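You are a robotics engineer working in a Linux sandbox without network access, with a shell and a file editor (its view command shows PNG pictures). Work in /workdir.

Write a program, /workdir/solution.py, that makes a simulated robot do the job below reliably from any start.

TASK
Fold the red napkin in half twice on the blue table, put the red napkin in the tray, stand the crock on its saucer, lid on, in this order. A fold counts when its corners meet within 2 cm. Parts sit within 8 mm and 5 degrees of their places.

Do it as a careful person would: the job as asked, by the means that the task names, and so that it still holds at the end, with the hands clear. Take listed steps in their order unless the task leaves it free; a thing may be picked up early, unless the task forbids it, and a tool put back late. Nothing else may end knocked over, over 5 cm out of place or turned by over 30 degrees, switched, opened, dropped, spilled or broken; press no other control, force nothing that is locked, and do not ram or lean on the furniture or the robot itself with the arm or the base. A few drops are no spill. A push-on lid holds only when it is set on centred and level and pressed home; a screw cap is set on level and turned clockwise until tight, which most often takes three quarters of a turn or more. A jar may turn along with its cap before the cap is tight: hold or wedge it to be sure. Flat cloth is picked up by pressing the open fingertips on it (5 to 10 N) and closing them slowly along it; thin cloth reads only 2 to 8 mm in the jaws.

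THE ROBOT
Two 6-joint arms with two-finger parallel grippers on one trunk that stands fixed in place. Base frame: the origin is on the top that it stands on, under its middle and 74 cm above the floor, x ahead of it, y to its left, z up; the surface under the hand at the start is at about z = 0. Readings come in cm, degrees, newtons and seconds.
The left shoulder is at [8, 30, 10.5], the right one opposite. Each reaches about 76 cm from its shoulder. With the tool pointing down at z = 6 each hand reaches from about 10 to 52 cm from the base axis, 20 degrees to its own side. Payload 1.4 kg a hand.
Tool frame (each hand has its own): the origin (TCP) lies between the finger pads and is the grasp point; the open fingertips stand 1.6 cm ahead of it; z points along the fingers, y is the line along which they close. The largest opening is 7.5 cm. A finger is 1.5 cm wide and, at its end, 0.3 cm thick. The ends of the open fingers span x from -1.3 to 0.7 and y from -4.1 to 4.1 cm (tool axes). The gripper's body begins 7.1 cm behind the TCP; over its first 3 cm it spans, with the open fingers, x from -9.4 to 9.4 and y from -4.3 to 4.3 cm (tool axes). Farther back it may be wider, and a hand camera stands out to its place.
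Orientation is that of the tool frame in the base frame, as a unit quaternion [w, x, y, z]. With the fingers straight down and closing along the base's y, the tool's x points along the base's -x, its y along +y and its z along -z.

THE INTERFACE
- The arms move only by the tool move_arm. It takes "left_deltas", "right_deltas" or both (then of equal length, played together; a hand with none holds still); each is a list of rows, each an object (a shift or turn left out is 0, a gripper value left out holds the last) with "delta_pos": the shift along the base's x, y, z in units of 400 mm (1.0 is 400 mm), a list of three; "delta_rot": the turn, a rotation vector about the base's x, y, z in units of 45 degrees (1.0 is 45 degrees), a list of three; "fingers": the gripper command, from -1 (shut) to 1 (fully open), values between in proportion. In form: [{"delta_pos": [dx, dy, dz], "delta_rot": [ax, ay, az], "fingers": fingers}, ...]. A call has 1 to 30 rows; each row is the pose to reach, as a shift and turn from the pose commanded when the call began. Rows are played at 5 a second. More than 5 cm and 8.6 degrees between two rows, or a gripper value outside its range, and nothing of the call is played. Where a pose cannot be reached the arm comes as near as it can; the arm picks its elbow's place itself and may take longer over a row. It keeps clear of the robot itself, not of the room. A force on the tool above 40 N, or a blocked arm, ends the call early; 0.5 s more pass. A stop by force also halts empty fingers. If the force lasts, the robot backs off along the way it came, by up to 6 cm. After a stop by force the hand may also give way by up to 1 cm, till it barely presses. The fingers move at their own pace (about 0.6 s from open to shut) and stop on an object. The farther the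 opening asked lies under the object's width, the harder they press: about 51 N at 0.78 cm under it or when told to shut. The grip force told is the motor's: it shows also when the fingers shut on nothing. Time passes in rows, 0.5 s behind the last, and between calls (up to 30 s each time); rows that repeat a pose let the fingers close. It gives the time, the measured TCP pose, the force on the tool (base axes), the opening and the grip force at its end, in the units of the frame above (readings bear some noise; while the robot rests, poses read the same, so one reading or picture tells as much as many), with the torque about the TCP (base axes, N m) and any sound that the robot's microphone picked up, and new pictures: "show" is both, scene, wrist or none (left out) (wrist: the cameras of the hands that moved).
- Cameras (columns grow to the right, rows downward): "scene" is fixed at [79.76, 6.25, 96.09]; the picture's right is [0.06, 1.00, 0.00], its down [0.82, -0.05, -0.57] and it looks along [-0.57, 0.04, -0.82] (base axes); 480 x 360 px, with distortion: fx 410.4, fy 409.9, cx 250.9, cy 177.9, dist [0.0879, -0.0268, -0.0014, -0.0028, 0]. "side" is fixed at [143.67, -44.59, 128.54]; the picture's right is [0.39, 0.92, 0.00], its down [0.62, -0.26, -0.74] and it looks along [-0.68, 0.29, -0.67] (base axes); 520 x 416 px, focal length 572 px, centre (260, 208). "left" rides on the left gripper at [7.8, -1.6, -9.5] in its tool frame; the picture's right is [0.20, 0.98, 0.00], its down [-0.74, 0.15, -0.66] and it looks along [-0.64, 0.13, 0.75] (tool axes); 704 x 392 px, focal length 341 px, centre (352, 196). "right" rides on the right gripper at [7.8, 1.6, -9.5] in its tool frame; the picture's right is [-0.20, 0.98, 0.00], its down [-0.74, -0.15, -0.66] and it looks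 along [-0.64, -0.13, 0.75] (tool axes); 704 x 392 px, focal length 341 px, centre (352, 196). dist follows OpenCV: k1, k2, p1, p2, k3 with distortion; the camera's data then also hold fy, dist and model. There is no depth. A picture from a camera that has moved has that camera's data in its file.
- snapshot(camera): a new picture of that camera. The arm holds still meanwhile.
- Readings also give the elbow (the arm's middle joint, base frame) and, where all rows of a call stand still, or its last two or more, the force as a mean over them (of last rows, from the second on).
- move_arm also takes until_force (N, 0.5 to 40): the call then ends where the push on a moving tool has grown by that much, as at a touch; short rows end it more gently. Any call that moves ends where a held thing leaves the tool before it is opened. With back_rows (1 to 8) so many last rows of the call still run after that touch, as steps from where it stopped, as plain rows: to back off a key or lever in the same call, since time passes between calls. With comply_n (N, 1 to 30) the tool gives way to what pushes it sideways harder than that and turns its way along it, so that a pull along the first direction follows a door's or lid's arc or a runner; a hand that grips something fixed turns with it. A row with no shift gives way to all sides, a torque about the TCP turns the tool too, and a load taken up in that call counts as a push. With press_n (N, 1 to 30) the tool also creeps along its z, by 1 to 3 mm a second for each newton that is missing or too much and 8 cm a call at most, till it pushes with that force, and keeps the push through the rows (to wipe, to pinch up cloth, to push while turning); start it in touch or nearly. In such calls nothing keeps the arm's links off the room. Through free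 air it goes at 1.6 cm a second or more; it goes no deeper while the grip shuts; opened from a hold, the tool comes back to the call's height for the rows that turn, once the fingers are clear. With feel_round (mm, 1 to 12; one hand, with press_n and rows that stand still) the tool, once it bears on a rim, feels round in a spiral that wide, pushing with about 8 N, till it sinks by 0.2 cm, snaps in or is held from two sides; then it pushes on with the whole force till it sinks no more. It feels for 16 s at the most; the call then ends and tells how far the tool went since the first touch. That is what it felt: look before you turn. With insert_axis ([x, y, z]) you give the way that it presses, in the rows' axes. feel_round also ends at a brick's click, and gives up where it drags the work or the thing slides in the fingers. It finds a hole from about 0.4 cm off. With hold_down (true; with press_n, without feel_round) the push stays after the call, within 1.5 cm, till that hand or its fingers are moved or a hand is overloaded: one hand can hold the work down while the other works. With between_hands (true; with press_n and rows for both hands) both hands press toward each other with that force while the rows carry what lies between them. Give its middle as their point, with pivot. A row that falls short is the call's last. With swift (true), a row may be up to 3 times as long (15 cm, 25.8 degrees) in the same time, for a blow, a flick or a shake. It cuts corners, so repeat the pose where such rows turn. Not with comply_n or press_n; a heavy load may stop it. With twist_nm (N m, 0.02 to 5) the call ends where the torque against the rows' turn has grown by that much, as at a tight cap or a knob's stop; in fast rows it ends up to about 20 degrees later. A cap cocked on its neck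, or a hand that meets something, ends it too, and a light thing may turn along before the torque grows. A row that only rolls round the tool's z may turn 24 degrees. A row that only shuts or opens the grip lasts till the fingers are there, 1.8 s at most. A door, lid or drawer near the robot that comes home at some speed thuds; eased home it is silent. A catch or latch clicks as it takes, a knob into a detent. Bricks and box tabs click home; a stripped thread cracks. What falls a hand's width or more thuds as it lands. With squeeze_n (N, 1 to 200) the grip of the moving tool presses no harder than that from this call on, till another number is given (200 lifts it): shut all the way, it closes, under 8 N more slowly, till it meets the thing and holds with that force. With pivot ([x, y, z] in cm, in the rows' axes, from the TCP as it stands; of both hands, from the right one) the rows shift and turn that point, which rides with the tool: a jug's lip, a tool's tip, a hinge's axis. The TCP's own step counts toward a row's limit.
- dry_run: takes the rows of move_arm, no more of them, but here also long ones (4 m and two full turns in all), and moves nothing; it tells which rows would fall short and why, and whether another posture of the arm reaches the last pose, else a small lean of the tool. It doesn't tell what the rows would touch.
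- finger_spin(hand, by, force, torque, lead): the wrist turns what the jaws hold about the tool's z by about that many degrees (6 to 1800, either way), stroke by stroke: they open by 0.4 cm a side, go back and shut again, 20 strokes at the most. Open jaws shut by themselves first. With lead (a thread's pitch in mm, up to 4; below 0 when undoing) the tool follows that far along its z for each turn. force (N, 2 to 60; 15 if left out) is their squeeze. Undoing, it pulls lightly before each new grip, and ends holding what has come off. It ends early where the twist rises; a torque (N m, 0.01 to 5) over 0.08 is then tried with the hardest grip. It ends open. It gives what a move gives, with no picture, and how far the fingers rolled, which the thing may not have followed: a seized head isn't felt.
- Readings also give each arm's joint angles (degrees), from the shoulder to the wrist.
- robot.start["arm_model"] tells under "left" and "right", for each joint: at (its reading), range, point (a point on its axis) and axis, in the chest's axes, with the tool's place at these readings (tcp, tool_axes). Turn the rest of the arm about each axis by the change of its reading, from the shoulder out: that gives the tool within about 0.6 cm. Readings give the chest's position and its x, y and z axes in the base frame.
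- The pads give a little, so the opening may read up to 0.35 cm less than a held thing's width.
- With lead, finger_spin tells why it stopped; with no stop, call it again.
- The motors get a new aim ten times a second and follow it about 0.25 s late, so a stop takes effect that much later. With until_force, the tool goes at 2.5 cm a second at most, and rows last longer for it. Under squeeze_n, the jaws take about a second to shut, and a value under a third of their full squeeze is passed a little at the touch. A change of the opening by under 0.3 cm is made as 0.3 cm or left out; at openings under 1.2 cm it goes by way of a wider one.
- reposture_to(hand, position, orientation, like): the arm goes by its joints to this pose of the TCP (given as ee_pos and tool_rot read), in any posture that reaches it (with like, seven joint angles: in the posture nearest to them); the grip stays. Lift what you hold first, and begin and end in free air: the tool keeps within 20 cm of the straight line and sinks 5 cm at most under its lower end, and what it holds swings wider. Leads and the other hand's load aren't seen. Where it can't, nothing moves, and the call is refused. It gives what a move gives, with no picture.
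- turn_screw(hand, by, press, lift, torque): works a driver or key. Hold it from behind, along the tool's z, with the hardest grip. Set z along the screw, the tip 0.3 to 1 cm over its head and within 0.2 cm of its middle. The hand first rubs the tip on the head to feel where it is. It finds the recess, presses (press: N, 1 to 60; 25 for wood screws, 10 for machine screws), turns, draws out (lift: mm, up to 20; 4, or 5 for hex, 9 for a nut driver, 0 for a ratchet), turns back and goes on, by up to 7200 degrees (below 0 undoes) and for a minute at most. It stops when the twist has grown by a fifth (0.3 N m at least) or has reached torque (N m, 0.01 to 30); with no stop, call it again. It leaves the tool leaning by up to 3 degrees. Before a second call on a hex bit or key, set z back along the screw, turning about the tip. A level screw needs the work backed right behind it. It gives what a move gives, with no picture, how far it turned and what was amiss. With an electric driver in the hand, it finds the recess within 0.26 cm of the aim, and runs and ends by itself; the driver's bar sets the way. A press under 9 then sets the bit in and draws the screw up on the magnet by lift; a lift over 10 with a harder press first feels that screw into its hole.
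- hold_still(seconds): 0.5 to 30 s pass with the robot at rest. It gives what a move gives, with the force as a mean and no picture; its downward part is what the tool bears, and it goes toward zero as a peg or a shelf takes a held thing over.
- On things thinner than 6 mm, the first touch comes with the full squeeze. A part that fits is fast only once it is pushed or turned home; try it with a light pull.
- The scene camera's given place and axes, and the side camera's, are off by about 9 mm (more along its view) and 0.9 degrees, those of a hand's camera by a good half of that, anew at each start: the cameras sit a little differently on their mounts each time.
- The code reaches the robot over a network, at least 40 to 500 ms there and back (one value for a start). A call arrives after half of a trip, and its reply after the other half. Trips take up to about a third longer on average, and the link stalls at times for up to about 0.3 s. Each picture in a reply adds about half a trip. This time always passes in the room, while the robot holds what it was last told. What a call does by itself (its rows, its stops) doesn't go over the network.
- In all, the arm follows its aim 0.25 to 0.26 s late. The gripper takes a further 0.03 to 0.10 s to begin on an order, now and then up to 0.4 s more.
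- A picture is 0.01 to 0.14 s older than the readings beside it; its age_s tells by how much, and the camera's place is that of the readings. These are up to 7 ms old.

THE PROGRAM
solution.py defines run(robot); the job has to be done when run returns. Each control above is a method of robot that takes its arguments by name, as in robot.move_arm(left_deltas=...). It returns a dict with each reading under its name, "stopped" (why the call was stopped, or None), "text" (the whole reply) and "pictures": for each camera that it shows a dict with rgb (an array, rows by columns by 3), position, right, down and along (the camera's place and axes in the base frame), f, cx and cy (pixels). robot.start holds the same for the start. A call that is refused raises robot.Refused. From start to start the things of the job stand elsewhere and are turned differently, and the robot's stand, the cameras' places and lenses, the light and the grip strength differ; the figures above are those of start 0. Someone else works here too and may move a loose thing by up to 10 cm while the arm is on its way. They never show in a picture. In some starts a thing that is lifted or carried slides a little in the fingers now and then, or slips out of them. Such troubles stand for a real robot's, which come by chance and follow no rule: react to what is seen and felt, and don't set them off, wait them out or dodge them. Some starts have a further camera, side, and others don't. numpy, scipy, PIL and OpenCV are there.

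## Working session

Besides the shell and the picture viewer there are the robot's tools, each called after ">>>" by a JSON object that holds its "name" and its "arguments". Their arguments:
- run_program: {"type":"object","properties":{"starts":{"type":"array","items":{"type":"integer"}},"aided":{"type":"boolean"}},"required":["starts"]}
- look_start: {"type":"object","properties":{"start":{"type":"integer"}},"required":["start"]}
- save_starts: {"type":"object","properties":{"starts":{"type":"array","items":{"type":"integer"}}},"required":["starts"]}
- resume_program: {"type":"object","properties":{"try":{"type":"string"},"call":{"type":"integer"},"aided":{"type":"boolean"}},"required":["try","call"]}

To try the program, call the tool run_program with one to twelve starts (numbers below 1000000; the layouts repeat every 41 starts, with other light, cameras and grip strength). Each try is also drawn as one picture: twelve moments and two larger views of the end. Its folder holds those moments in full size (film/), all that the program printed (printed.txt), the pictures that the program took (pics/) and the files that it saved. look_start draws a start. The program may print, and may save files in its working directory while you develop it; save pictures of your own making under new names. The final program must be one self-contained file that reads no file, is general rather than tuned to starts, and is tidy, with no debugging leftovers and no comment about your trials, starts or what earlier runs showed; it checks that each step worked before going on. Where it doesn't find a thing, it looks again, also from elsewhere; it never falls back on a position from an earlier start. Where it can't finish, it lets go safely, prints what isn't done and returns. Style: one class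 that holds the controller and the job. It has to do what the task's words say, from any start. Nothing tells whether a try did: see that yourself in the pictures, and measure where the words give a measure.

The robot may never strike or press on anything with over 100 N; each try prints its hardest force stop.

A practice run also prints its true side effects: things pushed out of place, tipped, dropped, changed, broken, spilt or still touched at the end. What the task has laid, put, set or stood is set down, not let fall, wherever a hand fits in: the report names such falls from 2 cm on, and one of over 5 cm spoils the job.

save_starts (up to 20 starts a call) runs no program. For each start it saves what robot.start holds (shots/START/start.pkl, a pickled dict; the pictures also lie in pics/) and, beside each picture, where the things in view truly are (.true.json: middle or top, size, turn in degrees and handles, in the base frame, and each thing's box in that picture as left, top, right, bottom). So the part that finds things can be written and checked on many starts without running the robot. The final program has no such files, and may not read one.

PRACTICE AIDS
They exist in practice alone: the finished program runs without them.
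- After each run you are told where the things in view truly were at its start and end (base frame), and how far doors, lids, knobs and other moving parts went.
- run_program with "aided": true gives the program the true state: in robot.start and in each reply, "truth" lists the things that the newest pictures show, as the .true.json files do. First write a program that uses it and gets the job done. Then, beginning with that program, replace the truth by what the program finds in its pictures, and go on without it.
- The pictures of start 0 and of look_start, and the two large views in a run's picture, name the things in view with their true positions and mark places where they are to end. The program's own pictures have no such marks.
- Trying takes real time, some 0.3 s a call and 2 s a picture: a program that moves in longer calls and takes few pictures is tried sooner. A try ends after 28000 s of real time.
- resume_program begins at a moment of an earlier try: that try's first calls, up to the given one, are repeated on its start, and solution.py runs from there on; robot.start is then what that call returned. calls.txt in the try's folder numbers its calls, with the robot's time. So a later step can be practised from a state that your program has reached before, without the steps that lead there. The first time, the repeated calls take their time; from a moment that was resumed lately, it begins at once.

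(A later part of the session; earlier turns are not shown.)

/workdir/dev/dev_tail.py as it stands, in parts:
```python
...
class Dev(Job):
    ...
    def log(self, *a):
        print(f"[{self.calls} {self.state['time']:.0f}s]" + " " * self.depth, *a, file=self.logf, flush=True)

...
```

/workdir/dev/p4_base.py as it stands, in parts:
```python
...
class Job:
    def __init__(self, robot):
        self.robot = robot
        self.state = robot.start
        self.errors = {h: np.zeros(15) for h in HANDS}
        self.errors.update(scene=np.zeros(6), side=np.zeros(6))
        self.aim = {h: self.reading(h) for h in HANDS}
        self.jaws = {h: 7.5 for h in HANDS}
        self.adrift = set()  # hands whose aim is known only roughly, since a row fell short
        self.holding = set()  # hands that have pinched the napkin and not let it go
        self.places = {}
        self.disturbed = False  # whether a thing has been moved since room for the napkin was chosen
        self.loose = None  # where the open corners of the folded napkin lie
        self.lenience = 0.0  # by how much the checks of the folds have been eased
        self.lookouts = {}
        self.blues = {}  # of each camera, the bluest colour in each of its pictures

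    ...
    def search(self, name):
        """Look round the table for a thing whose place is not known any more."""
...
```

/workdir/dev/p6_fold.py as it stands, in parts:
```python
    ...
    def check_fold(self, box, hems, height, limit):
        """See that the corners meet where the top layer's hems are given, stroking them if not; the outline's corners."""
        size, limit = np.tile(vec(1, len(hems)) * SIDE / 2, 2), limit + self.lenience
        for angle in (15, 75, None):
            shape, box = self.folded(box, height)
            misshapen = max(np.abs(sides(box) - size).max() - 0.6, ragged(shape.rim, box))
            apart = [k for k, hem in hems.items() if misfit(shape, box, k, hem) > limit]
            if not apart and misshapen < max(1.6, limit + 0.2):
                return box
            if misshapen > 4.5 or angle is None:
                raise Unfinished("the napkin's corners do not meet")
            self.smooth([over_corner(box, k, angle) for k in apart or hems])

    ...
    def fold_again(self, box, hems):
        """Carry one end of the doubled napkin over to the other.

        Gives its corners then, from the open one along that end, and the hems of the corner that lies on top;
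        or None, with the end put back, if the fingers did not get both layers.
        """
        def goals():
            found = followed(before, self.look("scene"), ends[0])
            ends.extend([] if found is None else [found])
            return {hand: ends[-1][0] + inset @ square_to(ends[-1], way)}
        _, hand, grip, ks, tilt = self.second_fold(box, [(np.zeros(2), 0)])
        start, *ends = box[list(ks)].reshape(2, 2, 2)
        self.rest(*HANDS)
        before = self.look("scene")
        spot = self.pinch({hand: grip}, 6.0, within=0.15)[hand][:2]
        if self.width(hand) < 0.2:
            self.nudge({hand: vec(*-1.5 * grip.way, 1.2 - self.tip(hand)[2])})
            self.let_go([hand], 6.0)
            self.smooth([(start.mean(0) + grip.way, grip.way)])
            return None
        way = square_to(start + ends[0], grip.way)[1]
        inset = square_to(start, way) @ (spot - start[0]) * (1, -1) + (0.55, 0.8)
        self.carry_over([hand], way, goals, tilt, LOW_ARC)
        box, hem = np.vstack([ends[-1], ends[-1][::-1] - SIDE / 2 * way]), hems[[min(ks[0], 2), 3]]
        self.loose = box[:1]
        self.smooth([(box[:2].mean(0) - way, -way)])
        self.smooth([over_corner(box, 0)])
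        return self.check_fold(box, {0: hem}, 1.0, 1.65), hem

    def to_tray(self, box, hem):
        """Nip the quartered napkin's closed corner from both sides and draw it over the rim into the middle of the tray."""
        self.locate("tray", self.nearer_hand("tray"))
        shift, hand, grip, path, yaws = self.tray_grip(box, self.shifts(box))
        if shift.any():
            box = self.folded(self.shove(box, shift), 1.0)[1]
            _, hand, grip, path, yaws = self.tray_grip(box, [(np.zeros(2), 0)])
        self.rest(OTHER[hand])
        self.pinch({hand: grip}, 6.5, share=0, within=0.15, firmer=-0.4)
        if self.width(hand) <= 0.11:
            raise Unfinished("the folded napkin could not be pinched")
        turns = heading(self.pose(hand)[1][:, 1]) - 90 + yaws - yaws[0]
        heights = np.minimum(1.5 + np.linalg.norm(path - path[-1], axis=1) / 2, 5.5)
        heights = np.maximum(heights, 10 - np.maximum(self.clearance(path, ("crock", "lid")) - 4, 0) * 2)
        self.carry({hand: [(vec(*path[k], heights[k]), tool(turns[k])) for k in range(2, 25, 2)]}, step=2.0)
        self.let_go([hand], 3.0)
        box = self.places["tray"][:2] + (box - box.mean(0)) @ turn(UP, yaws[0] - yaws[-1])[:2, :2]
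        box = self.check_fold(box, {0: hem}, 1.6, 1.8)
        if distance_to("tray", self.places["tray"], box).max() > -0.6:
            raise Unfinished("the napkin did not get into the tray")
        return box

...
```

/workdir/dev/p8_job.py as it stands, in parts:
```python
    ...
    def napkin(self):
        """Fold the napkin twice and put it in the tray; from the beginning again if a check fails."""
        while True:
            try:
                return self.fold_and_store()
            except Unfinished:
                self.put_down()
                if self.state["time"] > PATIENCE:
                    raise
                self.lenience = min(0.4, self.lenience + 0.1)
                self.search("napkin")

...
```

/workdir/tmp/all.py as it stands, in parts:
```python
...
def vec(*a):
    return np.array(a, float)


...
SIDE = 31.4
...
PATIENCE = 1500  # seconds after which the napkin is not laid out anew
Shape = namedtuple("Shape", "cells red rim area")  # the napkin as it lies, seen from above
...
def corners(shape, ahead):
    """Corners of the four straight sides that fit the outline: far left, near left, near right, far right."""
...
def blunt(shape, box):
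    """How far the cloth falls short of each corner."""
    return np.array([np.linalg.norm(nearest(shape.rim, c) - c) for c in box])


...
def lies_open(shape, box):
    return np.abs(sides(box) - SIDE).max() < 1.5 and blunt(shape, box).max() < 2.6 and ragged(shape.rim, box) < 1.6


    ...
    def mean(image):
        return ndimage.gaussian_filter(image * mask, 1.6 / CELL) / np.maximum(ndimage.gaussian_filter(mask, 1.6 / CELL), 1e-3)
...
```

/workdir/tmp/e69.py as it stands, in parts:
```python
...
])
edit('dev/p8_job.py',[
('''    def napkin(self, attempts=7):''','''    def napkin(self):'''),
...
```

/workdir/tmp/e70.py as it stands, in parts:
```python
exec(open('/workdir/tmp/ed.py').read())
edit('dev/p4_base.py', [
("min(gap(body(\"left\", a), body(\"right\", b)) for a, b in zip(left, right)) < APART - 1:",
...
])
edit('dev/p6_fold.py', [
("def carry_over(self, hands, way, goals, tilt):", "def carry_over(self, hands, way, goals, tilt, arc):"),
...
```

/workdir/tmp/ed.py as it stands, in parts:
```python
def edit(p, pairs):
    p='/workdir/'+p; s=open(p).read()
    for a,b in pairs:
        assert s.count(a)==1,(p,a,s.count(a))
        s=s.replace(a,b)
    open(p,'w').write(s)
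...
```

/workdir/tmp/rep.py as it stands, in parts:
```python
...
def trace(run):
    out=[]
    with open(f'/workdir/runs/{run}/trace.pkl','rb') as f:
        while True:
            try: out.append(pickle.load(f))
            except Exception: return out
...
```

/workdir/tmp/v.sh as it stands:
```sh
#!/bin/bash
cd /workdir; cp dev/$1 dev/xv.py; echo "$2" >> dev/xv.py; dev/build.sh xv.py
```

```bash
cd /workdir; for r in 061_start1912 061_start1918; do echo $r; grep -n " P \|> fold_again\|pinch \|PUT" runs/$r/log.txt | tail -22 | cut -c1-200; done; cat tmp/sh.py | head -30
```

```text
061_start1912
196:[510 732s]  P doubled mapped 2.1 [ 0.6 -0.3  1.5  0.1] [0.1 1.8 1.2 0.1]
201:[529 757s]  P doubled mapped 1.6 [ 0.7 -0.6  0.9  0.1] [-0.8  1.   1.   0.1]
202:[529 757s]  P  misfit 0 1.49 top [ 1.22 -0.89] sides [15.9 31.9 15.5 31.4] ragged 0.9
203:[529 757s]  P  misfit 3 0.54 top [-0.12  0.62] sides [15.9 31.9 15.5 31.4] ragged 0.9
207:[544 776s]  P doubled mapped 1.5 [ 0.8 -0.8  0.6  0.1] [-0.6  0.9  1.1  0.1]
208:[544 776s]  P  misfit 0 0.89 top [ 0.5  -0.63] sides [15.8 31.8 15.8 31.8] ragged 0.6
209:[544 776s]  P  misfit 3 0.47 top [0.01 0.63] sides [15.8 31.8 15.8 31.8] ragged 0.6
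211:[544 776s] > fold_again [[39.7, 7.6], [24.0, 8.1], [24.0, -23.8], [39.7, -24.2]] [0.9, 0.9, -0.3, -0.3]
212:[553 788s]  pinch right [31.8, 6.3] at [31.66  3.52  0.46] op 6.0 y [0.0, 1.0, -0.0] z [-0.0, -0.0, -1.0] w 0.76 corner 3 at 5.6
217:[563 797s]  P quartered unstroked 14.0 [-0.4  0.9  1. ] [ 1. -1.  0.] [ 9.5 10.2  0.3] A z 0.1 top 2.5
219:[570 804s]  P quartered unstroked 15.1 [-0.4  1.   1. ] [ 1.  -0.9  0. ] [10.3 11.1  0.4] A z 0.1 top 2.1
223:[581 818s]  P quartered mapped 15.2 [-0.3  1.   1. ] [ 0.9 -1.1  0. ] [11.1 10.3  0.4] A z 0.1 top 2.1
224:[581 818s]  P  misfit 0 1.32 top [1.33 0.88] sides [16.1 15.8 15.9 15.7] ragged 0.5
228:[591 836s]  pinch left [24.6, -10.3] at [26.8  -7.77  0.38] op 6.5 y [0.7, 0.7, 0.0] z [0.0, 0.0, -1.0] w 0.23 corner 3 at 5.5
229:[592 836s]  P tray pinched 14.6 [-0.4  1.   1. ] [ 1.2 -0.9  0. ] [10.6  9.2  4. ] A z 0.1 top 4.5
234:[600 850s]  P tray mapped 16.1 [-0.9  2.2  1. ] [0.9 1.  0.2] [11.  11.4  2.6] A z 0.7 top 3.6
235:[600 850s]  P  misfit 0 3.18 top [2.42 2.47] sides [16.5 12.8 14.  17.4] ragged 0.9
239:[609 862s]  P tray mapped 16.1 [-0.8  2.3  1. ] [0.9 0.9 0.1] [11.4 11.2  2.1] A z 0.7 top 3.3
240:[609 862s]  P  misfit 0 3.07 top [2.46 2.28] sides [16.4 13.4 14.5 17.1] ragged 0.9
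244:[618 872s]  P tray mapped 16.0 [-0.7  2.3  1. ] [0.9 0.8 0.3] [11.4 11.1  1.9] A z 0.7 top 3.1
245:[618 872s]  P  misfit 0 2.78 top [2.   2.32] sides [16.3 13.7 15.  16.6] ragged 0.8
252:[634 891s]   pinch left [41.2, 31.2] at [39.85 32.64  0.48] op 4.0 y [-0.7, 0.7, 0.0] z [0.0, 0.0, -1.0] w 0.0 corner 2 at 5.3
061_start1918
141:[398 624s]   pinch left [50.8, -2.5] at [48.92 -3.27  0.33] op 4.0 y [0.7, 0.7, -0.1] z [0.3, -0.3, -0.9] w 0.0 corner 2 at 3.3
142:[398 624s]   pinch right [51.0, -32.1] at [ 49.97 -31.09  -0.22] op 4.0 y [0.8, -0.5, -0.0] z [-0.0, 0.0, -1.0] w 0.16 corner 3 at 0.2
147:[410 640s]   pinch left [52.1, -2.9] at [50.08 -3.76  0.36] op 4.0 y [0.7, 0.7, -0.1] z [0.3, -0.4, -0.9] w 0.07 corner 2 at 1.8
152:[423 656s]   pinch left [51.3, -3.5] at [49.24 -4.93  0.49] op 5.0 y [0.6, 0.8, -0.1] z [0.4, -0.3, -0.9] w 0.14 corner 2 at 1.4
164:[457 712s]   pinch left [24.5, -4.0] at [26.15 -5.39  0.43] op 4.0 y [0.7, -0.7, 0.0] z [-0.2, -0.2, -1.0] w 0.16 corner 2 at 1.3
165:[457 712s]   pinch right [23.8, -32.3] at [ 25.13 -30.94  -0.05] op 4.0 y [0.7, 0.7, 0.0] z [0.0, 0.0, -1.0] w 0.16 corner 3 at 0.6
179:[497 772s]   pinch left [21.2, -6.3] at [22.87 -7.51  0.47] op 4.0 y [-0.7, 0.7, -0.0] z [-0.2, -0.2, -1.0] w 0.16 corner 2 at 0.9
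180:[497 772s]   pinch right [21.5, -35.8] at [ 23.26 -35.    -0.02] op 4.0 y [0.9, 0.4, 0.0] z [0.0, 0.0, -1.0] w 0.16 corner 3 at 1.4
186:[507 783s] P doubled folded 2.3 [-0.5  0.1  0.8  0.1] [ 1.7 -0.4  1.5  0.1]
192:[514 792s]  P doubled mapped 2.3 [-0.5  0.1  0.8  0.1] [ 1.7 -0.4  1.5  0.1]
197:[539 823s]  P doubled mapped 1.2 [-0.6  0.4  0.4  0.1] [ 1.1 -0.4  0.4  0.1]
198:[539 823s]  P  misfit 0 0.34 top [-0.01 -0.06] sides [15.8 32.5 15.9 30.1] ragged 0.7
199:[539 823s]  P  misfit 3 0.18 top [0.07 0.18] sides [15.8 32.5 15.9 30.1] ragged 0.7
204:[551 843s]  P doubled mapped 1.0 [-0.5  0.4  0.5  0.1] [1.  0.1 0.3 0.1]
205:[551 843s]  P  misfit 0 0.67 top [-0.39 -0.11] sides [15.5 32.1 15.6 29.8] ragged 0.5
206:[551 843s]  P  misfit 3 0.43 top [-0.08 -0.12] sides [15.5 32.1 15.6 29.8] ragged 0.5
208:[551 843s] > fold_again [[40.4, -5.1], [24.9, -4.1], [24.9, -36.2], [40.4, -34.9]] [0.9, 0.9, -0.3, -0.3]
209:[560 856s]  pinch right [32.6, -6.1] at [32.8  -8.87  0.13] op 6.0 y [0.1, 1.0, -0.0] z [-0.0, -0.0, -1.0] w 0.18 corner 2 at 5.9
214:[570 865s]  P quartered unstroked 23.3 [ 1.1 -0.4  0.2] [ 0.8 -0.3  1.3] [23.   3.3  0.5] A z 0.1 top 3.1
216:[577 873s]  P quartered unstroked 23.1 [ 1.  -0.1  0.2] [ 0.8 -0.   1.4] [22.8  3.3  1. ] A z 0.1 top 3.1
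220:[588 887s]  P quartered mapped 23.0 [ 0.6 -0.7  0.3] [ 0.6 -0.5  1.6] [22.7  3.4  0.7] A z 0.1 top 3.0
221:[588 887s]  P  misfit 0 1.10 top [0.59 1.23] sides [15.1 27.7 16.9 20.7] ragged 5.8
# sh.py COLS PX RUN:a-b ... : maps in the course of a run (x up, y left), true corners and pinches
exec(open('/workdir/tmp/rep.py').read())
import re
cols,px=int(sys.argv[1]),int(sys.argv[2]); ims=[]
for a in sys.argv[3:]:
    run,rng=a.split(':'); run=glob.glob(f'/workdir/runs/{run[:3]}_start{run[4:]}')[0].split('/')[-1]; lo,hi=map(int,rng.split('-'))
    L=open(f'/workdir/runs/{run}/log.txt').read().split('\n'); when={}; pin=[]
    for l in L:
        m=re.match(r'\[(\d+) (\d+)s\]',l)
        if m: when[int(m[1])]=int(m[2])
        m=re.match(r'\[(\d+) (\d+)s\] *pinch (\w)\w* \[(.*?), (.*?)\]',l)
        if m: pin.append((int(m[1]),m[3],vec(float(m[4]),float(m[5]))))
    T=trace(run); S=[t for t in T if t[0]=='shape']; Z=[t for t in T if t[0]=='zone'][0][2]; pl=[t for t in T if t[0]=='view'][-1][6]
    for n,t in enumerate(S):
        if not lo<=when.get(t[1],0)<=hi: continue
        sh=Shape(*t[2]); span=56; c=Z['middle'][:2]; N=int(span/CELL); im=np.full((N,N,3),(40,70,120),np.uint8)
        xy=c+span/2-np.indices((N,N)).transpose(1,2,0)*CELL
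        im[ndimage.map_coordinates(Z['inside'],np.moveaxis((xy-MAP_ORIGIN)/MAP_STEP,-1,0),order=1,mode='nearest')<0]=(20,20,20)
        for k in STUFF: im[distance_to(k,pl[k],xy)<0]=(130,130,100)
        ij=np.round((c+span/2-sh.cells)/CELL+.01).astype(int); ok=((ij>=0)&(ij<N)).all(1); l_,h_=np.percentile(sh.red,[3,97]); g=np.clip((h_-sh.red[ok])/(h_-l_),0,1)*150+60
        im[tuple(ij[ok].T)]=np.c_[np.full(len(g),240),g,g]
        im=cv2.resize(im,(px,px),interpolation=cv2.INTER_AREA if px<N else cv2.INTER_LINEAR); P=lambda p:tuple(int(x) for x in ((c+span/2-np.array(p[:2]))/span*px)[::-1])
        for i,cc in enumerate(t[3]['own_corners'] if t[3] else []): cv2.circle(im,P(cc),3,(0,255,0) if cc[2]<0.25 else (255,255,0),-1); cv2.putText(im,str(i),tuple(np.add(P(cc),(3,-3)).tolist()),0,.45,(0,255,255),1)
        nxt=S[n+1][1] if n+1<len(S) else 1e9
        for call,h,p in pin:
            if t[1]<call<=nxt: cv2.circle(im,P(p),7,(255,255,255),1)
        cv2.putText(im,f"{run[9:]}:{when.get(t[1])}",(2,12),0,.42,(255,255,255),1); ims.append(im)
montage(ims,cols)
```

```bash
cd /workdir; cat > tmp/nb.py <<'EOF'
exec(open('/workdir/tmp/rep.py').read())
import re
np.set_printoptions(precision=1,suppress=True,linewidth=220,floatmode='fixed')
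rows=[]
for f in sorted(glob.glob('runs/06[0-9]*/log.txt')+glob.glob('runs/05[2-9]*/log.txt')+glob.glob('runs/07*/log.txt')):
    L=open(f).read().split('\n'); I=[i for i,l in enumerate(L) if '> fold_once' in l]
    if not I: continue
    T=trace(f.split('/')[1]); S=[t for t in T if t[0]=='shape']; Z=[t for t in T if t[0]=='zone']
    for i in I:
        c0=int(L[i][1:].split()[0]); s=[t for t in S if t[1]<=c0]
        if not s or not Z: continue
        sh=Shape(*s[-1][2]); box=corners(sh,Z[0][2]['axes'][:,0])
        if not lies_open(sh,box): continue
        res=[]
        for l in L[i+1:]:
            if '> fold_again' in l or '> spread' in l or '> fold_once' in l: break
            m=re.search(r'P doubled mapped (\S+) \[(.*?)\] \[(.*?)\]',l)
            if m: res.append([np.hypot(*np.array(m[k].split(),float)[:2]) for k in (2,3)])
        if len(res)<2: continue
        b=blunt(sh,box); C=np.array(s[-1][3]['own_corners']) if s[-1][3] else None
        td=[np.linalg.norm(C[:,:2]-c,axis=1).min() for c in box]
        print(f[5:8],f[14:18],'blunt',b,'true off',np.array(td),'res',np.array(res[-1]))
        rows+= [(b[1],b[0],res[-1][0]),(b[2],b[3],res[-1][1])]
rows=np.array(rows)
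for lo,hi in ((0,.6),(.6,1),(1,1.5),(1.5,3)):
    m=(rows[:,0]>=lo)&(rows[:,0]<hi); print('near blunt',lo,hi,m.sum(),'P(<1.4)',(rows[m,2]<1.4).mean().round(2),'median',np.median(rows[m,2]).round(1))
EOF
timeout 250 python3 tmp/nb.py
```

```text
060 1846 blunt [0.8 1.1 1.0 0.6] true off [0.8 1.8 1.3 0.5] res [0.6 0.4]
060 1849 blunt [1.1 0.6 1.4 0.4] true off [0.7 0.5 1.4 0.5] res [0.2 0.4]
060 1855 blunt [0.4 0.8 0.6 0.9] true off [0.4 2.4 0.3 0.6] res [2.1 0.3]
060 1861 blunt [0.8 0.5 0.8 0.6] true off [0.5 0.3 1.5 0.7] res [1.8 1.2]
060 1868 blunt [0.8 1.0 0.6 0.8] true off [0.6 1.8 0.3 1.2] res [0.3 0.2]
060 1871 blunt [0.6 0.4 0.7 1.0] true off [0.9 0.9 0.7 1.1] res [0.2 0.7]
060 1874 blunt [0.4 0.7 0.4 0.4] true off [0.4 0.7 0.6 0.6] res [0.4 0.5]
060 1882 blunt [1.1 0.9 0.5 0.4] true off [0.6 0.8 1.5 0.5] res [1.3 1.6]
061 1878 blunt [1.0 0.9 0.5 0.7] true off [1.1 1.2 0.3 0.3] res [0.4 0.5]
061 1878 blunt [0.8 0.7 0.7 0.5] true off [0.9 1.0 0.6 0.8] res [0.6 0.4]
061 1887 blunt [1.2 0.8 0.5 0.9] true off [1.9 0.7 1.6 0.6] res [3.8 1.1]
061 1892 blunt [0.6 0.4 0.6 1.0] true off [1.0 0.1 0.9 0.6] res [0.9 0.6]
061 1903 blunt [0.1 0.8 0.6 0.3] true off [0.4 1.1 0.8 1.0] res [3.3 1.4]
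061 1906 blunt [0.5 0.9 0.9 0.7] true off [1.2 1.9 0.7 0.5] res [2.8 1.0]
061 1912 blunt [0.4 0.7 0.7 0.5] true off [0.7 0.6 0.3 0.4] res [1.1 1.1]
061 1915 blunt [0.7 0.9 0.7 1.0] true off [0.8 0.7 0.7 1.1] res [0.4 0.7]
061 1918 blunt [1.0 0.3 0.7 0.6] true off [0.8 0.2 1.3 0.7] res [0.6 1.0]
069 1927 blunt [0.4 0.5 1.0 0.5] true off [0.2 0.5 0.2 0.2] res [1.3 0.2]
069 1934 blunt [1.1 1.0 0.7 0.7] true off [1.2 2.5 1.1 0.5] res [0.8 1.9]
069 1934 blunt [0.7 0.8 0.5 1.0] true off [0.7 0.8 0.5 1.6] res [1.9 0.9]
069 1939 blunt [0.6 0.5 0.4 0.5] true off [0.8 0.6 0.3 0.3] res [0.9 0.4]
069 1940 blunt [0.5 0.6 1.0 0.6] true off [0.1 0.4 1.1 0.5] res [1.1 1.3]
069 1945 blunt [0.1 0.9 0.4 0.5] true off [1.1 2.0 0.2 0.8] res [2.6 0.9]
069 1947 blunt [0.5 0.7 1.4 0.6] true off [0.6 0.7 1.6 0.6] res [3.4 1.5]
069 1951 blunt [0.2 0.2 0.1 0.8] true off [0.2 0.1 0.2 0.6] res [0.9 0.1]
069 1955 blunt [0.5 0.9 0.3 0.8] true off [0.5 1.6 0.6 0.9] res [1.8 2.6]
069 1955 blunt [1.2 1.4 0.3 0.5] true off [0.9 2.1 0.4 0.5] res [3.2 2.4]
near blunt 0 0.6 21 P(<1.4) 0.81 median 0.9
near blunt 0.6 1 27 P(<1.4) 0.63 median 1.1
near blunt 1 1.5 6 P(<1.4) 0.67 median 0.7
near blunt 1.5 3 0 P(<1.4) nan median nan/workdir/tmp/nb.py:26: RuntimeWarning: Mean of empty slice.
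  m=(rows[:,0]>=lo)&(rows[:,0]<hi); print('near blunt',lo,hi,m.sum(),'P(<1.4)',(rows[m,2]<1.4).mean().round(2),'median',np.median(rows[m,2]).round(1))
numpy/_core/_methods.py:144: RuntimeWarning: invalid value encountered in scalar divide
  ret = ret.dtype.type(ret / rcount)
numpy/_core/fromnumeric.py:3860: RuntimeWarning: Mean of empty slice.
  return _methods._mean(a, axis=axis, dtype=dtype,
```

```bash
cd /workdir; grep -n "" runs/069_start1951/log.txt | sed -n '/> to_tray/,$p' | cut -c1-220 | head -70
```

```text
83:[214 364s] > to_tray [[47.0, -37.3], [31.0, -37.3], [30.6, -21.8], [46.3, -21.4]] [-0.3, 0.9]
84:[216 368s]  locate tray left [32.89  9.85 -0.17  0.5 ] err [-0.11 -0.15] foot [0.0, 2.2] tilt 0
85:[223 381s]  pinch right [32.1, -23.2] at [ 34.29 -20.8   -0.13] op 6.5 y [-0.7, -0.7, 0.0] z [0.0, 0.0, -1.0] w 0.21 corner 3 at 18.3
86:[224 381s]  P tray pinched 2.0 [0.  0.  0.1] [ 1.2 -0.5  0.2] [ 1.9 -0.5  0.3] A z 0.1 top 4.8
87:[225 387s]  let_go {'right': '[26.3, 16.8, 2.0]'}
88:[225 387s]     nap held [[40.8, 4.4, 1.0], [40.3, 2.9, 0.8], [40.6, 3.0, 0.8], [40.9, 5.2, 1.0]] 0.23 4.6 sides 1.6 2.2 | 0.3 0.8 diag 1.4 2.4
89:[237 405s]  map area 240 box [[40.7, 19.5], [25.5, 18.0], [25.5, 3.5], [41.1, 2.6]] sides [15.24 14.55 15.6  16.95] blunt [0.51 0.14 0.37 0.69] ragged 0.45
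90:[237 405s]     nap  [[40.8, 4.4, 0.9], [40.3, 2.9, 0.8], [40.6, 3.0, 0.7], [41.0, 5.1, 1.0]] 0.24 3.2 sides 1.6 2.2 | 0.3 0.7 diag 1.4 2.3
91:[237 405s]  P tray mapped 2.3 [-0.1  0.3  0.1] [ 1.4 -0.2  0.2] [ 2.1 -0.4  0.3] A z 0.7 top 3.2
92:[237 405s]  P  misfit 0 1.93 top [2.52 0.24] sides [15.6 14.5 15.2 16.9] ragged 0.5
93:[237 405s]  > smooth (([40.5, 2.3] [-0.2, 1.0]))
94:[247 422s]  map area 234 box [[40.1, 19.2], [25.3, 18.2], [25.3, 3.6], [41.0, 3.2]] sides [14.78 14.58 15.64 16.08] blunt [0.34 0.27 0.49 0.8 ] ragged 0.51
95:[247 422s]     nap  [[40.7, 4.6, 0.9], [40.3, 3.1, 0.8], [40.5, 3.2, 0.7], [40.9, 5.2, 1.0]] 0.25 2.9 sides 1.6 2.1 | 0.2 0.6 diag 1.4 2.2
96:[247 422s]  P tray mapped 2.2 [-0.1  0.2  0.1] [ 1.4 -0.2  0.2] [ 2.  -0.4  0.3] A z 0.7 top 2.9
97:[247 422s]  P  misfit 0 1.99 top [2.24 0.23] sides [15.6 14.6 14.8 16.1] ragged 0.5
98:[247 422s]  > smooth (([41.3, 3.8] [-1.0, 0.2]))
99:[256 438s]  map area 233 box [[40.2, 19.3], [25.3, 18.5], [25.3, 3.4], [40.7, 3.4]] sides [14.94 15.04 15.36 15.89] blunt [0.39 0.15 1.37 0.5 ] ragged 0.62
100:[256 438s]     nap  [[40.5, 4.6, 0.9], [40.0, 3.1, 0.8], [40.3, 3.2, 0.7], [40.7, 5.3, 0.9]] 0.27 2.7 sides 1.6 2.1 | 0.3 0.7 diag 1.4 2.3
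101:[256 438s]  P tray mapped 2.3 [-0.1  0.3  0.1] [ 1.4 -0.2  0.2] [ 2.1 -0.4  0.2] A z 0.7 top 2.7
102:[256 438s]  P  misfit 0 1.99 top [ 2.13 -0.05] sides [15.4 15.  14.9 15.9] ragged 0.6
103:[256 438s]  X to_tray the napkin's corners do not meet
104:[256 438s] > put_down
105:[262 446s] > spread
106:[265 448s]  map area 251 box [[40.2, 19.4], [24.8, 18.7], [24.8, 3.4], [41.0, 2.6]] sides [15.38 15.3  16.13 16.8 ] blunt [0.24 0.13 1.03 0.92] ragged 0.68
107:[265 448s]     nap  [[40.5, 4.6, 0.9], [40.0, 3.1, 0.8], [40.3, 3.2, 0.7], [40.7, 5.3, 0.9]] 0.27 2.7 sides 1.6 2.1 | 0.3 0.7 diag 1.4 2.3
108:[265 448s]  > draw_out shape251
109:[273 464s]   pinch right [37.6, 6.0] at [35.97  7.07  1.05] op 4.0 y [-0.7, 0.7, 0.0] z [0.1, 0.1, -1.0] w 0.3 corner 0 at 1.6
110:[281 481s]   map area 386 box [[41.9, -26.1], [24.4, -19.1], [14.5, -48.9], [30.2, -56.7]] sides [18.81 31.43 17.58 32.84] blunt [ 1.13 10.18  2.27  1.  ] ragged 7.72
111:[281 481s]      nap  [[29.7, -42.6, 9.1], [29.7, -42.0, 7.1], [42.2, -27.4, 0.3], [31.0, -41.9, 10.0]] 0.23 11.3 sides 2.1 20.7 | 20.4 1.7 diag 21.6 3.2
112:[281 481s]   X draw_out the napkin could not be pinched
113:[281 481s]  X spread the napkin could not be pinched
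114:[281 481s] > put_down
115:[284 491s]  let_go {'right': '[28.4, -32.6, 3.1]'}
116:[284 491s]     nap held [[27.8, -33.9, 3.3], [27.3, -34.7, 2.9], [42.3, -27.7, 0.3], [29.7, -34.1, 4.3]] 0.2 5.4 sides 1.0 14.7 | 16.8 2.2 diag 16.1 2.8
117:[292 500s] > spread
118:[295 503s]  map area 232 box [[42.2, -25.6], [21.2, -28.2], [21.2, -41.5], [44.7, -42.8]] sides [21.13 13.29 23.59 17.35] blunt [ 1.5   0.62  0.8  10.93] ragged 6.42
119:[295 503s]     nap  [[32.2, -39.8, 0.3], [29.7, -37.9, 1.4], [42.3, -27.8, 0.3], [34.4, -37.8, 2.5]] 0.24 4.2 sides 3.3 12.9 | 16.2 3.7 diag 15.7 4.8
120:[295 503s]  > draw_out shape232
121:[302 516s]   pinch right [41.1, -27.8] at [ 39.23 -28.27  -0.21] op 4.0 y [1.0, 0.3, -0.0] z [-0.0, -0.0, -1.0] w 0.16 corner 2 at 1.4
122:[310 533s]   map area 544 box [[43.7, -8.6], [22.5, -6.9], [29.1, -56.8], [31.9, -56.0]] sides [21.3  50.3   2.96 48.89] blunt [8.11 4.67 0.31 0.44] ragged 4.26
123:[310 533s]      nap  [[32.4, -8.9, 1.2], [38.4, -19.8, 0.7], [28.4, -42.0, 10.3], [23.5, -15.0, 0.1]] 0.39 11.1 sides 12.5 29.3 | 26.2 10.8 diag 34.6 15.7
124:[317 545s]   pinch left [26.9, -11.1] at [ 28.84 -11.62   0.39] op 4.0 y [0.9, -0.3, 0.0] z [0.0, -0.1, -1.0] w 0.16 corner 3 at 6.3
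125:[317 545s]  > open_out
126:[317 545s]   > lay_out
127:[323 559s]   < lay_out 37.91
128:[323 559s]   let_go {'right': '[19.4, -39.9, 3.7]'}
129:[323 559s]      nap held [[19.5, 3.6, 2.9], [35.1, -19.0, 0.1], [18.6, -39.9, 4.8], [18.1, -10.7, 2.2]] 0.43 4.9 sides 27.6 29.3 | 27.0 14.4 diag 43.6 19.0
130:[329 565s]   map area 433 box [[35.6, 2.4], [15.4, 1.2], [15.4, -35.4], [35.6, -38.7]] sides [20.29 36.53 20.53 41.14] blunt [12.27  0.45  0.71 13.16] ragged 8.83
131:[329 565s]      nap  [[19.0, 3.7, 2.5], [35.0, -18.8, 0.1], [17.3, -38.7, 0.1], [18.8, -9.0, 0.3]] 0.46 4.6 sides 27.7 29.7 | 26.6 12.9 diag 42.5 18.9
132:[335 577s]   pinch right [35.0, -17.6] at [ 33.14 -18.14   0.01] op 4.0 y [-1.0, -0.1, 0.0] z [-0.1, 0.2, -1.0] w 0.18 corner 1 at 0.7
133:[335 577s]   > lay_out
134:[340 593s]   < lay_out 22.98
135:[340 593s]   let_go {'right': '[20.7, -31.8, 1.7]'}
136:[340 593s]      nap held [[23.1, -6.3, 0.1], [20.3, -31.8, 1.8], [37.0, -33.0, 0.1], [15.3, -14.1, 1.2]] 0.32 4.4 sides 25.7 28.8 | 16.8 11.1 diag 30.1 18.4
137:[346 600s]   map area 367 box [[30.4, -13.5], [15.3, -4.8], [11.5, -33.3], [37.5, -33.7]] sides [17.39 28.74 26.03 21.51] blunt [4.21 6.12 1.31 1.61] ragged 4.76
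138:[346 600s]      nap  [[22.9, -6.0, 0.1], [20.7, -31.1, 0.5], [37.0, -33.0, 0.1], [15.3, -14.0, 1.2]] 0.33 4.3 sides 25.2 28.9 | 16.4 11.1 diag 30.5 17.9
139:[346 600s]   let_go {'left': '[21.3, -10.4, 2.0]'}
140:[346 600s]      nap held [[22.9, -6.0, 0.1], [20.7, -31.1, 0.5], [37.0, -33.0, 0.1], [15.3, -14.0, 1.2]] 0.33 4.3 sides 25.2 28.9 | 16.4 11.1 diag 30.5 17.9
141:[358 617s]  map area 332 box [[21.0, -4.5], [-5.6, -19.8], [29.9, -37.6], [38.3, -32.8]] sides [30.7  39.74  9.67 33.14] blunt [ 0.72 20.44  3.61  1.06] ragged 10.12
142:[358 617s]     nap  [[23.0, -5.4, 0.1], [20.7, -31.1, 0.5], [37.0, -33.0, 0.1], [15.3, -14.0, 1.2]] 0.33 4.3 sides 25.8 28.9 | 16.4 11.6 diag 30.9 17.9
143:[358 617s]  > draw_out shape332
144:[365 628s]      ! move_arm ['stopped in row 2 (right hand): the held thing left the tool; the commanded pose is now the measured one']
145:[365 630s]   pinch right [36.4, -32.3] at [ 34.74 -31.5   -0.16] op 4.0 y [-0.9, 0.4, 0.0] z [-0.0, 0.0, -1.0] w 0.0 corner 2 at 3.2
146:[365 630s]   let_go {'right': '[33.7, -31.5, 1.4]'}
147:[365 630s]      nap held [[22.9, -5.7, 0.1], [21.8, -31.7, 0.3], [36.7, -32.8, 1.5], [16.0, -13.9, 1.2]] 0.33 4.3 sides 26.0 28.0 | 15.0 10.8 diag 30.4 18.7
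148:[371 636s]   map area 111 box [[30.6, -16.1], [25.3, -17.2], [28.7, -34.4], [38.6, -34.4]] sides [ 5.41 17.55  9.85 19.92] blunt [3.85 0.41 0.14 2.46] ragged 2.73
149:[371 636s]      nap  [[22.9, -5.7, 0.1], [21.8, -31.7, 0.3], [36.7, -32.8, 1.5], [16.0, -13.9, 1.2]] 0.33 4.3 sides 26.0 28.0 | 15.0 10.8 diag 30.4 18.7
150:[377 648s]   pinch right [26.2, -18.6] at [ 27.75 -20.46   0.26] op 5.0 y [-0.5, 0.8, -0.0] z [0.0, -0.0, -1.0] w 0.12 corner 3 at 10.3
151:[389 674s]   map area 295 box [[37.7, -29.9], [30.3, -28.4], [15.4, -45.3], [30.5, -58.9]] sides [ 7.58 22.52 20.34 29.87] blunt [2.05 0.61 1.04 2.39] ragged 3.46
152:[389 674s]      nap  [[28.6, -32.7, 0.4], [31.4, -36.4, 1.0], [35.1, -30.1, 0.1], [26.2, -37.6, 0.2]] 0.17 9.6 sides 4.7 11.6 | 7.4 5.5 diag 7.0 5.4
```

```bash
cd /workdir; cat > tmp/e71.py <<'EOF'
exec(open('/workdir/tmp/ed.py').read())
edit('dev/p4_base.py', [("        self.lenience = 0.0  # by how much the checks of the folds have been eased\n", "")])
edit('dev/p6_fold.py', [
("        size, limit = np.tile(vec(1, len(hems)) * SIDE / 2, 2), limit + self.lenience\n",
 "        size = np.tile(vec(1, len(hems)) * SIDE / 2, 2)\n        limit += 0.4 * min(1, self.state[\"time\"] / PATIENCE)  # the margin for errors of measurement shrinks as time runs out\n"),
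("box = self.check_fold(box, {0: hem}, 1.6, 1.8)", "box = self.check_fold(box, {0: hem}, 1.6, 1.6)"),
("self.check_fold(box, {0: hem}, 1.0, 1.65), hem", "self.check_fold(box, {0: hem}, 1.0, 1.6), hem"),
])
edit('dev/p8_job.py', [("                self.lenience = min(0.4, self.lenience + 0.1)\n", "")])
EOF
python3 tmp/e71.py; grep -n lenience dev/*.py | grep -v "^dev/x[0-9v]"; tmp/v.sh x36.py 'LIMIT, EASY, PATIENCE = 830, (), 830'; python3 tmp/undef.py; cat tmp/mockall.sh; timeout 500 bash tmp/mockall.sh 2>&1 | tail -20
```

```text
import ok
attrs set()
unused ['pairs', '__getattr__']
cd /workdir; (python3 tmp/mock.py $(seq 0 2 38) > tmp/ma.txt 2>&1 & sleep 1; python3 tmp/mock.py $(seq 1 2 39) > tmp/mb.txt 2>&1; wait); sort -n tmp/ma.txt tmp/mb.txt | sed 's/ lean / /g; s/  */ /g; s/, /,/g; s/crock ([^;]*;//g; s/lid ([^;]*;//g; s/spread2 [^;]*;//; s/ ; / /g' | cut -c1-250
20 [34.5 18.5] -5 l room 3.6 t 391 cpu 8 MAKEWAY lid;   f2 [-8,10] l56; carry_2 [9,1]; f2 [0,0] l56; carry_1 [49]; T [0,0] l 32.2 130 -1; to_tra1 [8];  stack self left; 
21 [30. 1.] 0 l room 1.2 t 361 cpu 5  f2 [0,-6] r56; carry_2 [15,15]; f2 [0,0] r56; carry_1 [56]; T [0,0] l 4.7 135 133; to_tra1 [0];  
22 [33. 9.] 0 l room 3.3 t 363 cpu 5  f2 [-12,0] l56; carry_2 [11,8]; f2 [0,0] l56; carry_1 [22]; T [0,0] l 7.3 135 131; to_tra1 [1];  
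23 [31.5 2. ] 0 l room 4.3 t 389 cpu 6 MAKEWAY lid;   f2 [-12,-2] r56; carry_2 [12,13]; f2 [0,0] r56; carry_1 [57]; T [0,0] l 7.1 135 131; to_tra1 [1];  
24 [ 32.5 -21.5] 0 r room 3.9 t 348 cpu 5  carry_2 [1,13]; f2 [0,0] r56; carry_1 [55]; T [0,0] r 4.2 135 132; to_tra1 [8];  
25 [29. 7.5] 0 l room 2.7 t 376 cpu 6  f2 [-4,6] l56; carry_2 [18,14]; f2 [0,0] l56; carry_1 [30]; T [0,0] l 4.6 135 134; to_tra1 [1];  
26 [37. 3.5] 0 l room 3.8 t 371 cpu 5  f2 [-14,-14] r56; carry_2 [4,3]; f2 [0,0] r56; carry_1 [56]; T [0,0] l 8.1 135 130; to_tra1 [0];  
27 [34. 9.5] 0 l room 2.4 t 373 cpu 5  f2 [-12,-10] r56; carry_2 [10,5]; f2 [0,0] r56; carry_1 [56]; T [0,0] l 5.9 135 134; to_tra1 [1];  
28 [35.5 1. ] 0 l room 4.0 t 369 cpu 5  f2 [-16,-6] r56; carry_2 [7,6]; f2 [0,0] r56; carry_1 [56]; T [0,0] l 10.8 135 46; to_tra1 [0];  
29 [33.5 -9. ] 0 r room 2.8 t 412 cpu 7  f2 [-12,-2] r56; carry_2 [7,11]; f2 [0,0] r56; carry_1 [56]; T [6,10] l 43.7 135 131; T [0,0] l 43.7 135 131; to_tra1 [1];  
30 [36.5 0. ] 0 l room 4.0 t 368 cpu 5  f2 [-16,-8] r44; carry_2 [4,4]; f2 [0,0] r44; carry_1 [44]; T [0,0] l 11.4 135 127; to_tra1 [0];  
31 [ 32. -27.] 5 r room 3.0 t 354 cpu 6 lay_out self left; open_out self left;  carry_2 [2,9]; f2 [0,0] r56; carry_1 [51]; T [0,0] r 5.0 140 133; to_tra1 [1];  
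32 [ 38. -18.5] 0 r room 0.5 t 411 cpu 8  f2 [-12,-4] r56; carry_2 [3,8]; f2 [0,0] r56; carry_1 [56]; T [0,16] l 33.8 135 134; T [0,0] l 33.8 135 134; to_tra1 [1];  
33 [33.5 10. ] 0 l room 2.4 t 364 cpu 6  f2 [-10,-2] l56; carry_2 [11,7]; f2 [0,0] l56; carry_1 [22]; T [0,0] l 5.5 135 132; to_tra1 [1];  
34 [39.5 -4.5] 0 r room 1.9 t 358 cpu 5  f2 [-14,-6] r56; carry_2 [4,8]; f2 [0,0] r56; carry_1 [56]; T [0,0] l 7.1 135 132; to_tra1 [0];  
35 [ 32.5 -21.5] 0 r room 3.8 t 347 cpu 6  carry_2 [1,13]; f2 [0,0] r56; carry_1 [55]; T [0,0] r 4.2 135 132; to_tra1 [8];  
36 [33.5 8.5] 0 l room 2.7 t 363 cpu 5  f2 [-12,0] l56; carry_2 [10,8]; f2 [0,0] l56; carry_1 [23]; T [0,0] l 6.3 135 132; to_tra1 [1];  
37 [36.5 18. ] -5 l room 3.4 t 358 cpu 6  f2 [-6,0] l56; carry_2 [7,2]; f2 [0,0] l56; carry_1 [38]; T [0,0] l 4.2 130 48; to_tra1 [1];  
38 [30. 33.5] 0 l room 3.6 t 348 cpu 8  carry_2 [8,7]; f2 [0,0] l56; carry_1 [53]; T [0,0] l 4.8 135 133; to_tra1 [1];  
39 [39. 5.] 0 l room 2.3 t 381 cpu 5  f2 [-14,-6] r56; carry_2 [1,4]; f2 [0,0] r56; carry_1 [56]; T [0,0] l 7.3 135 131; to_tra1 [0];  
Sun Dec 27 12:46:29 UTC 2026
```

```bash
cd /workdir; cat tmp/ma.txt tmp/mb.txt | grep -ci "trace\|error\|stopped"; tail -3 solution.py; cp -r dev dev_bak070
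```

```text
0


LIMIT, EASY, PATIENCE = 830, (), 830
```

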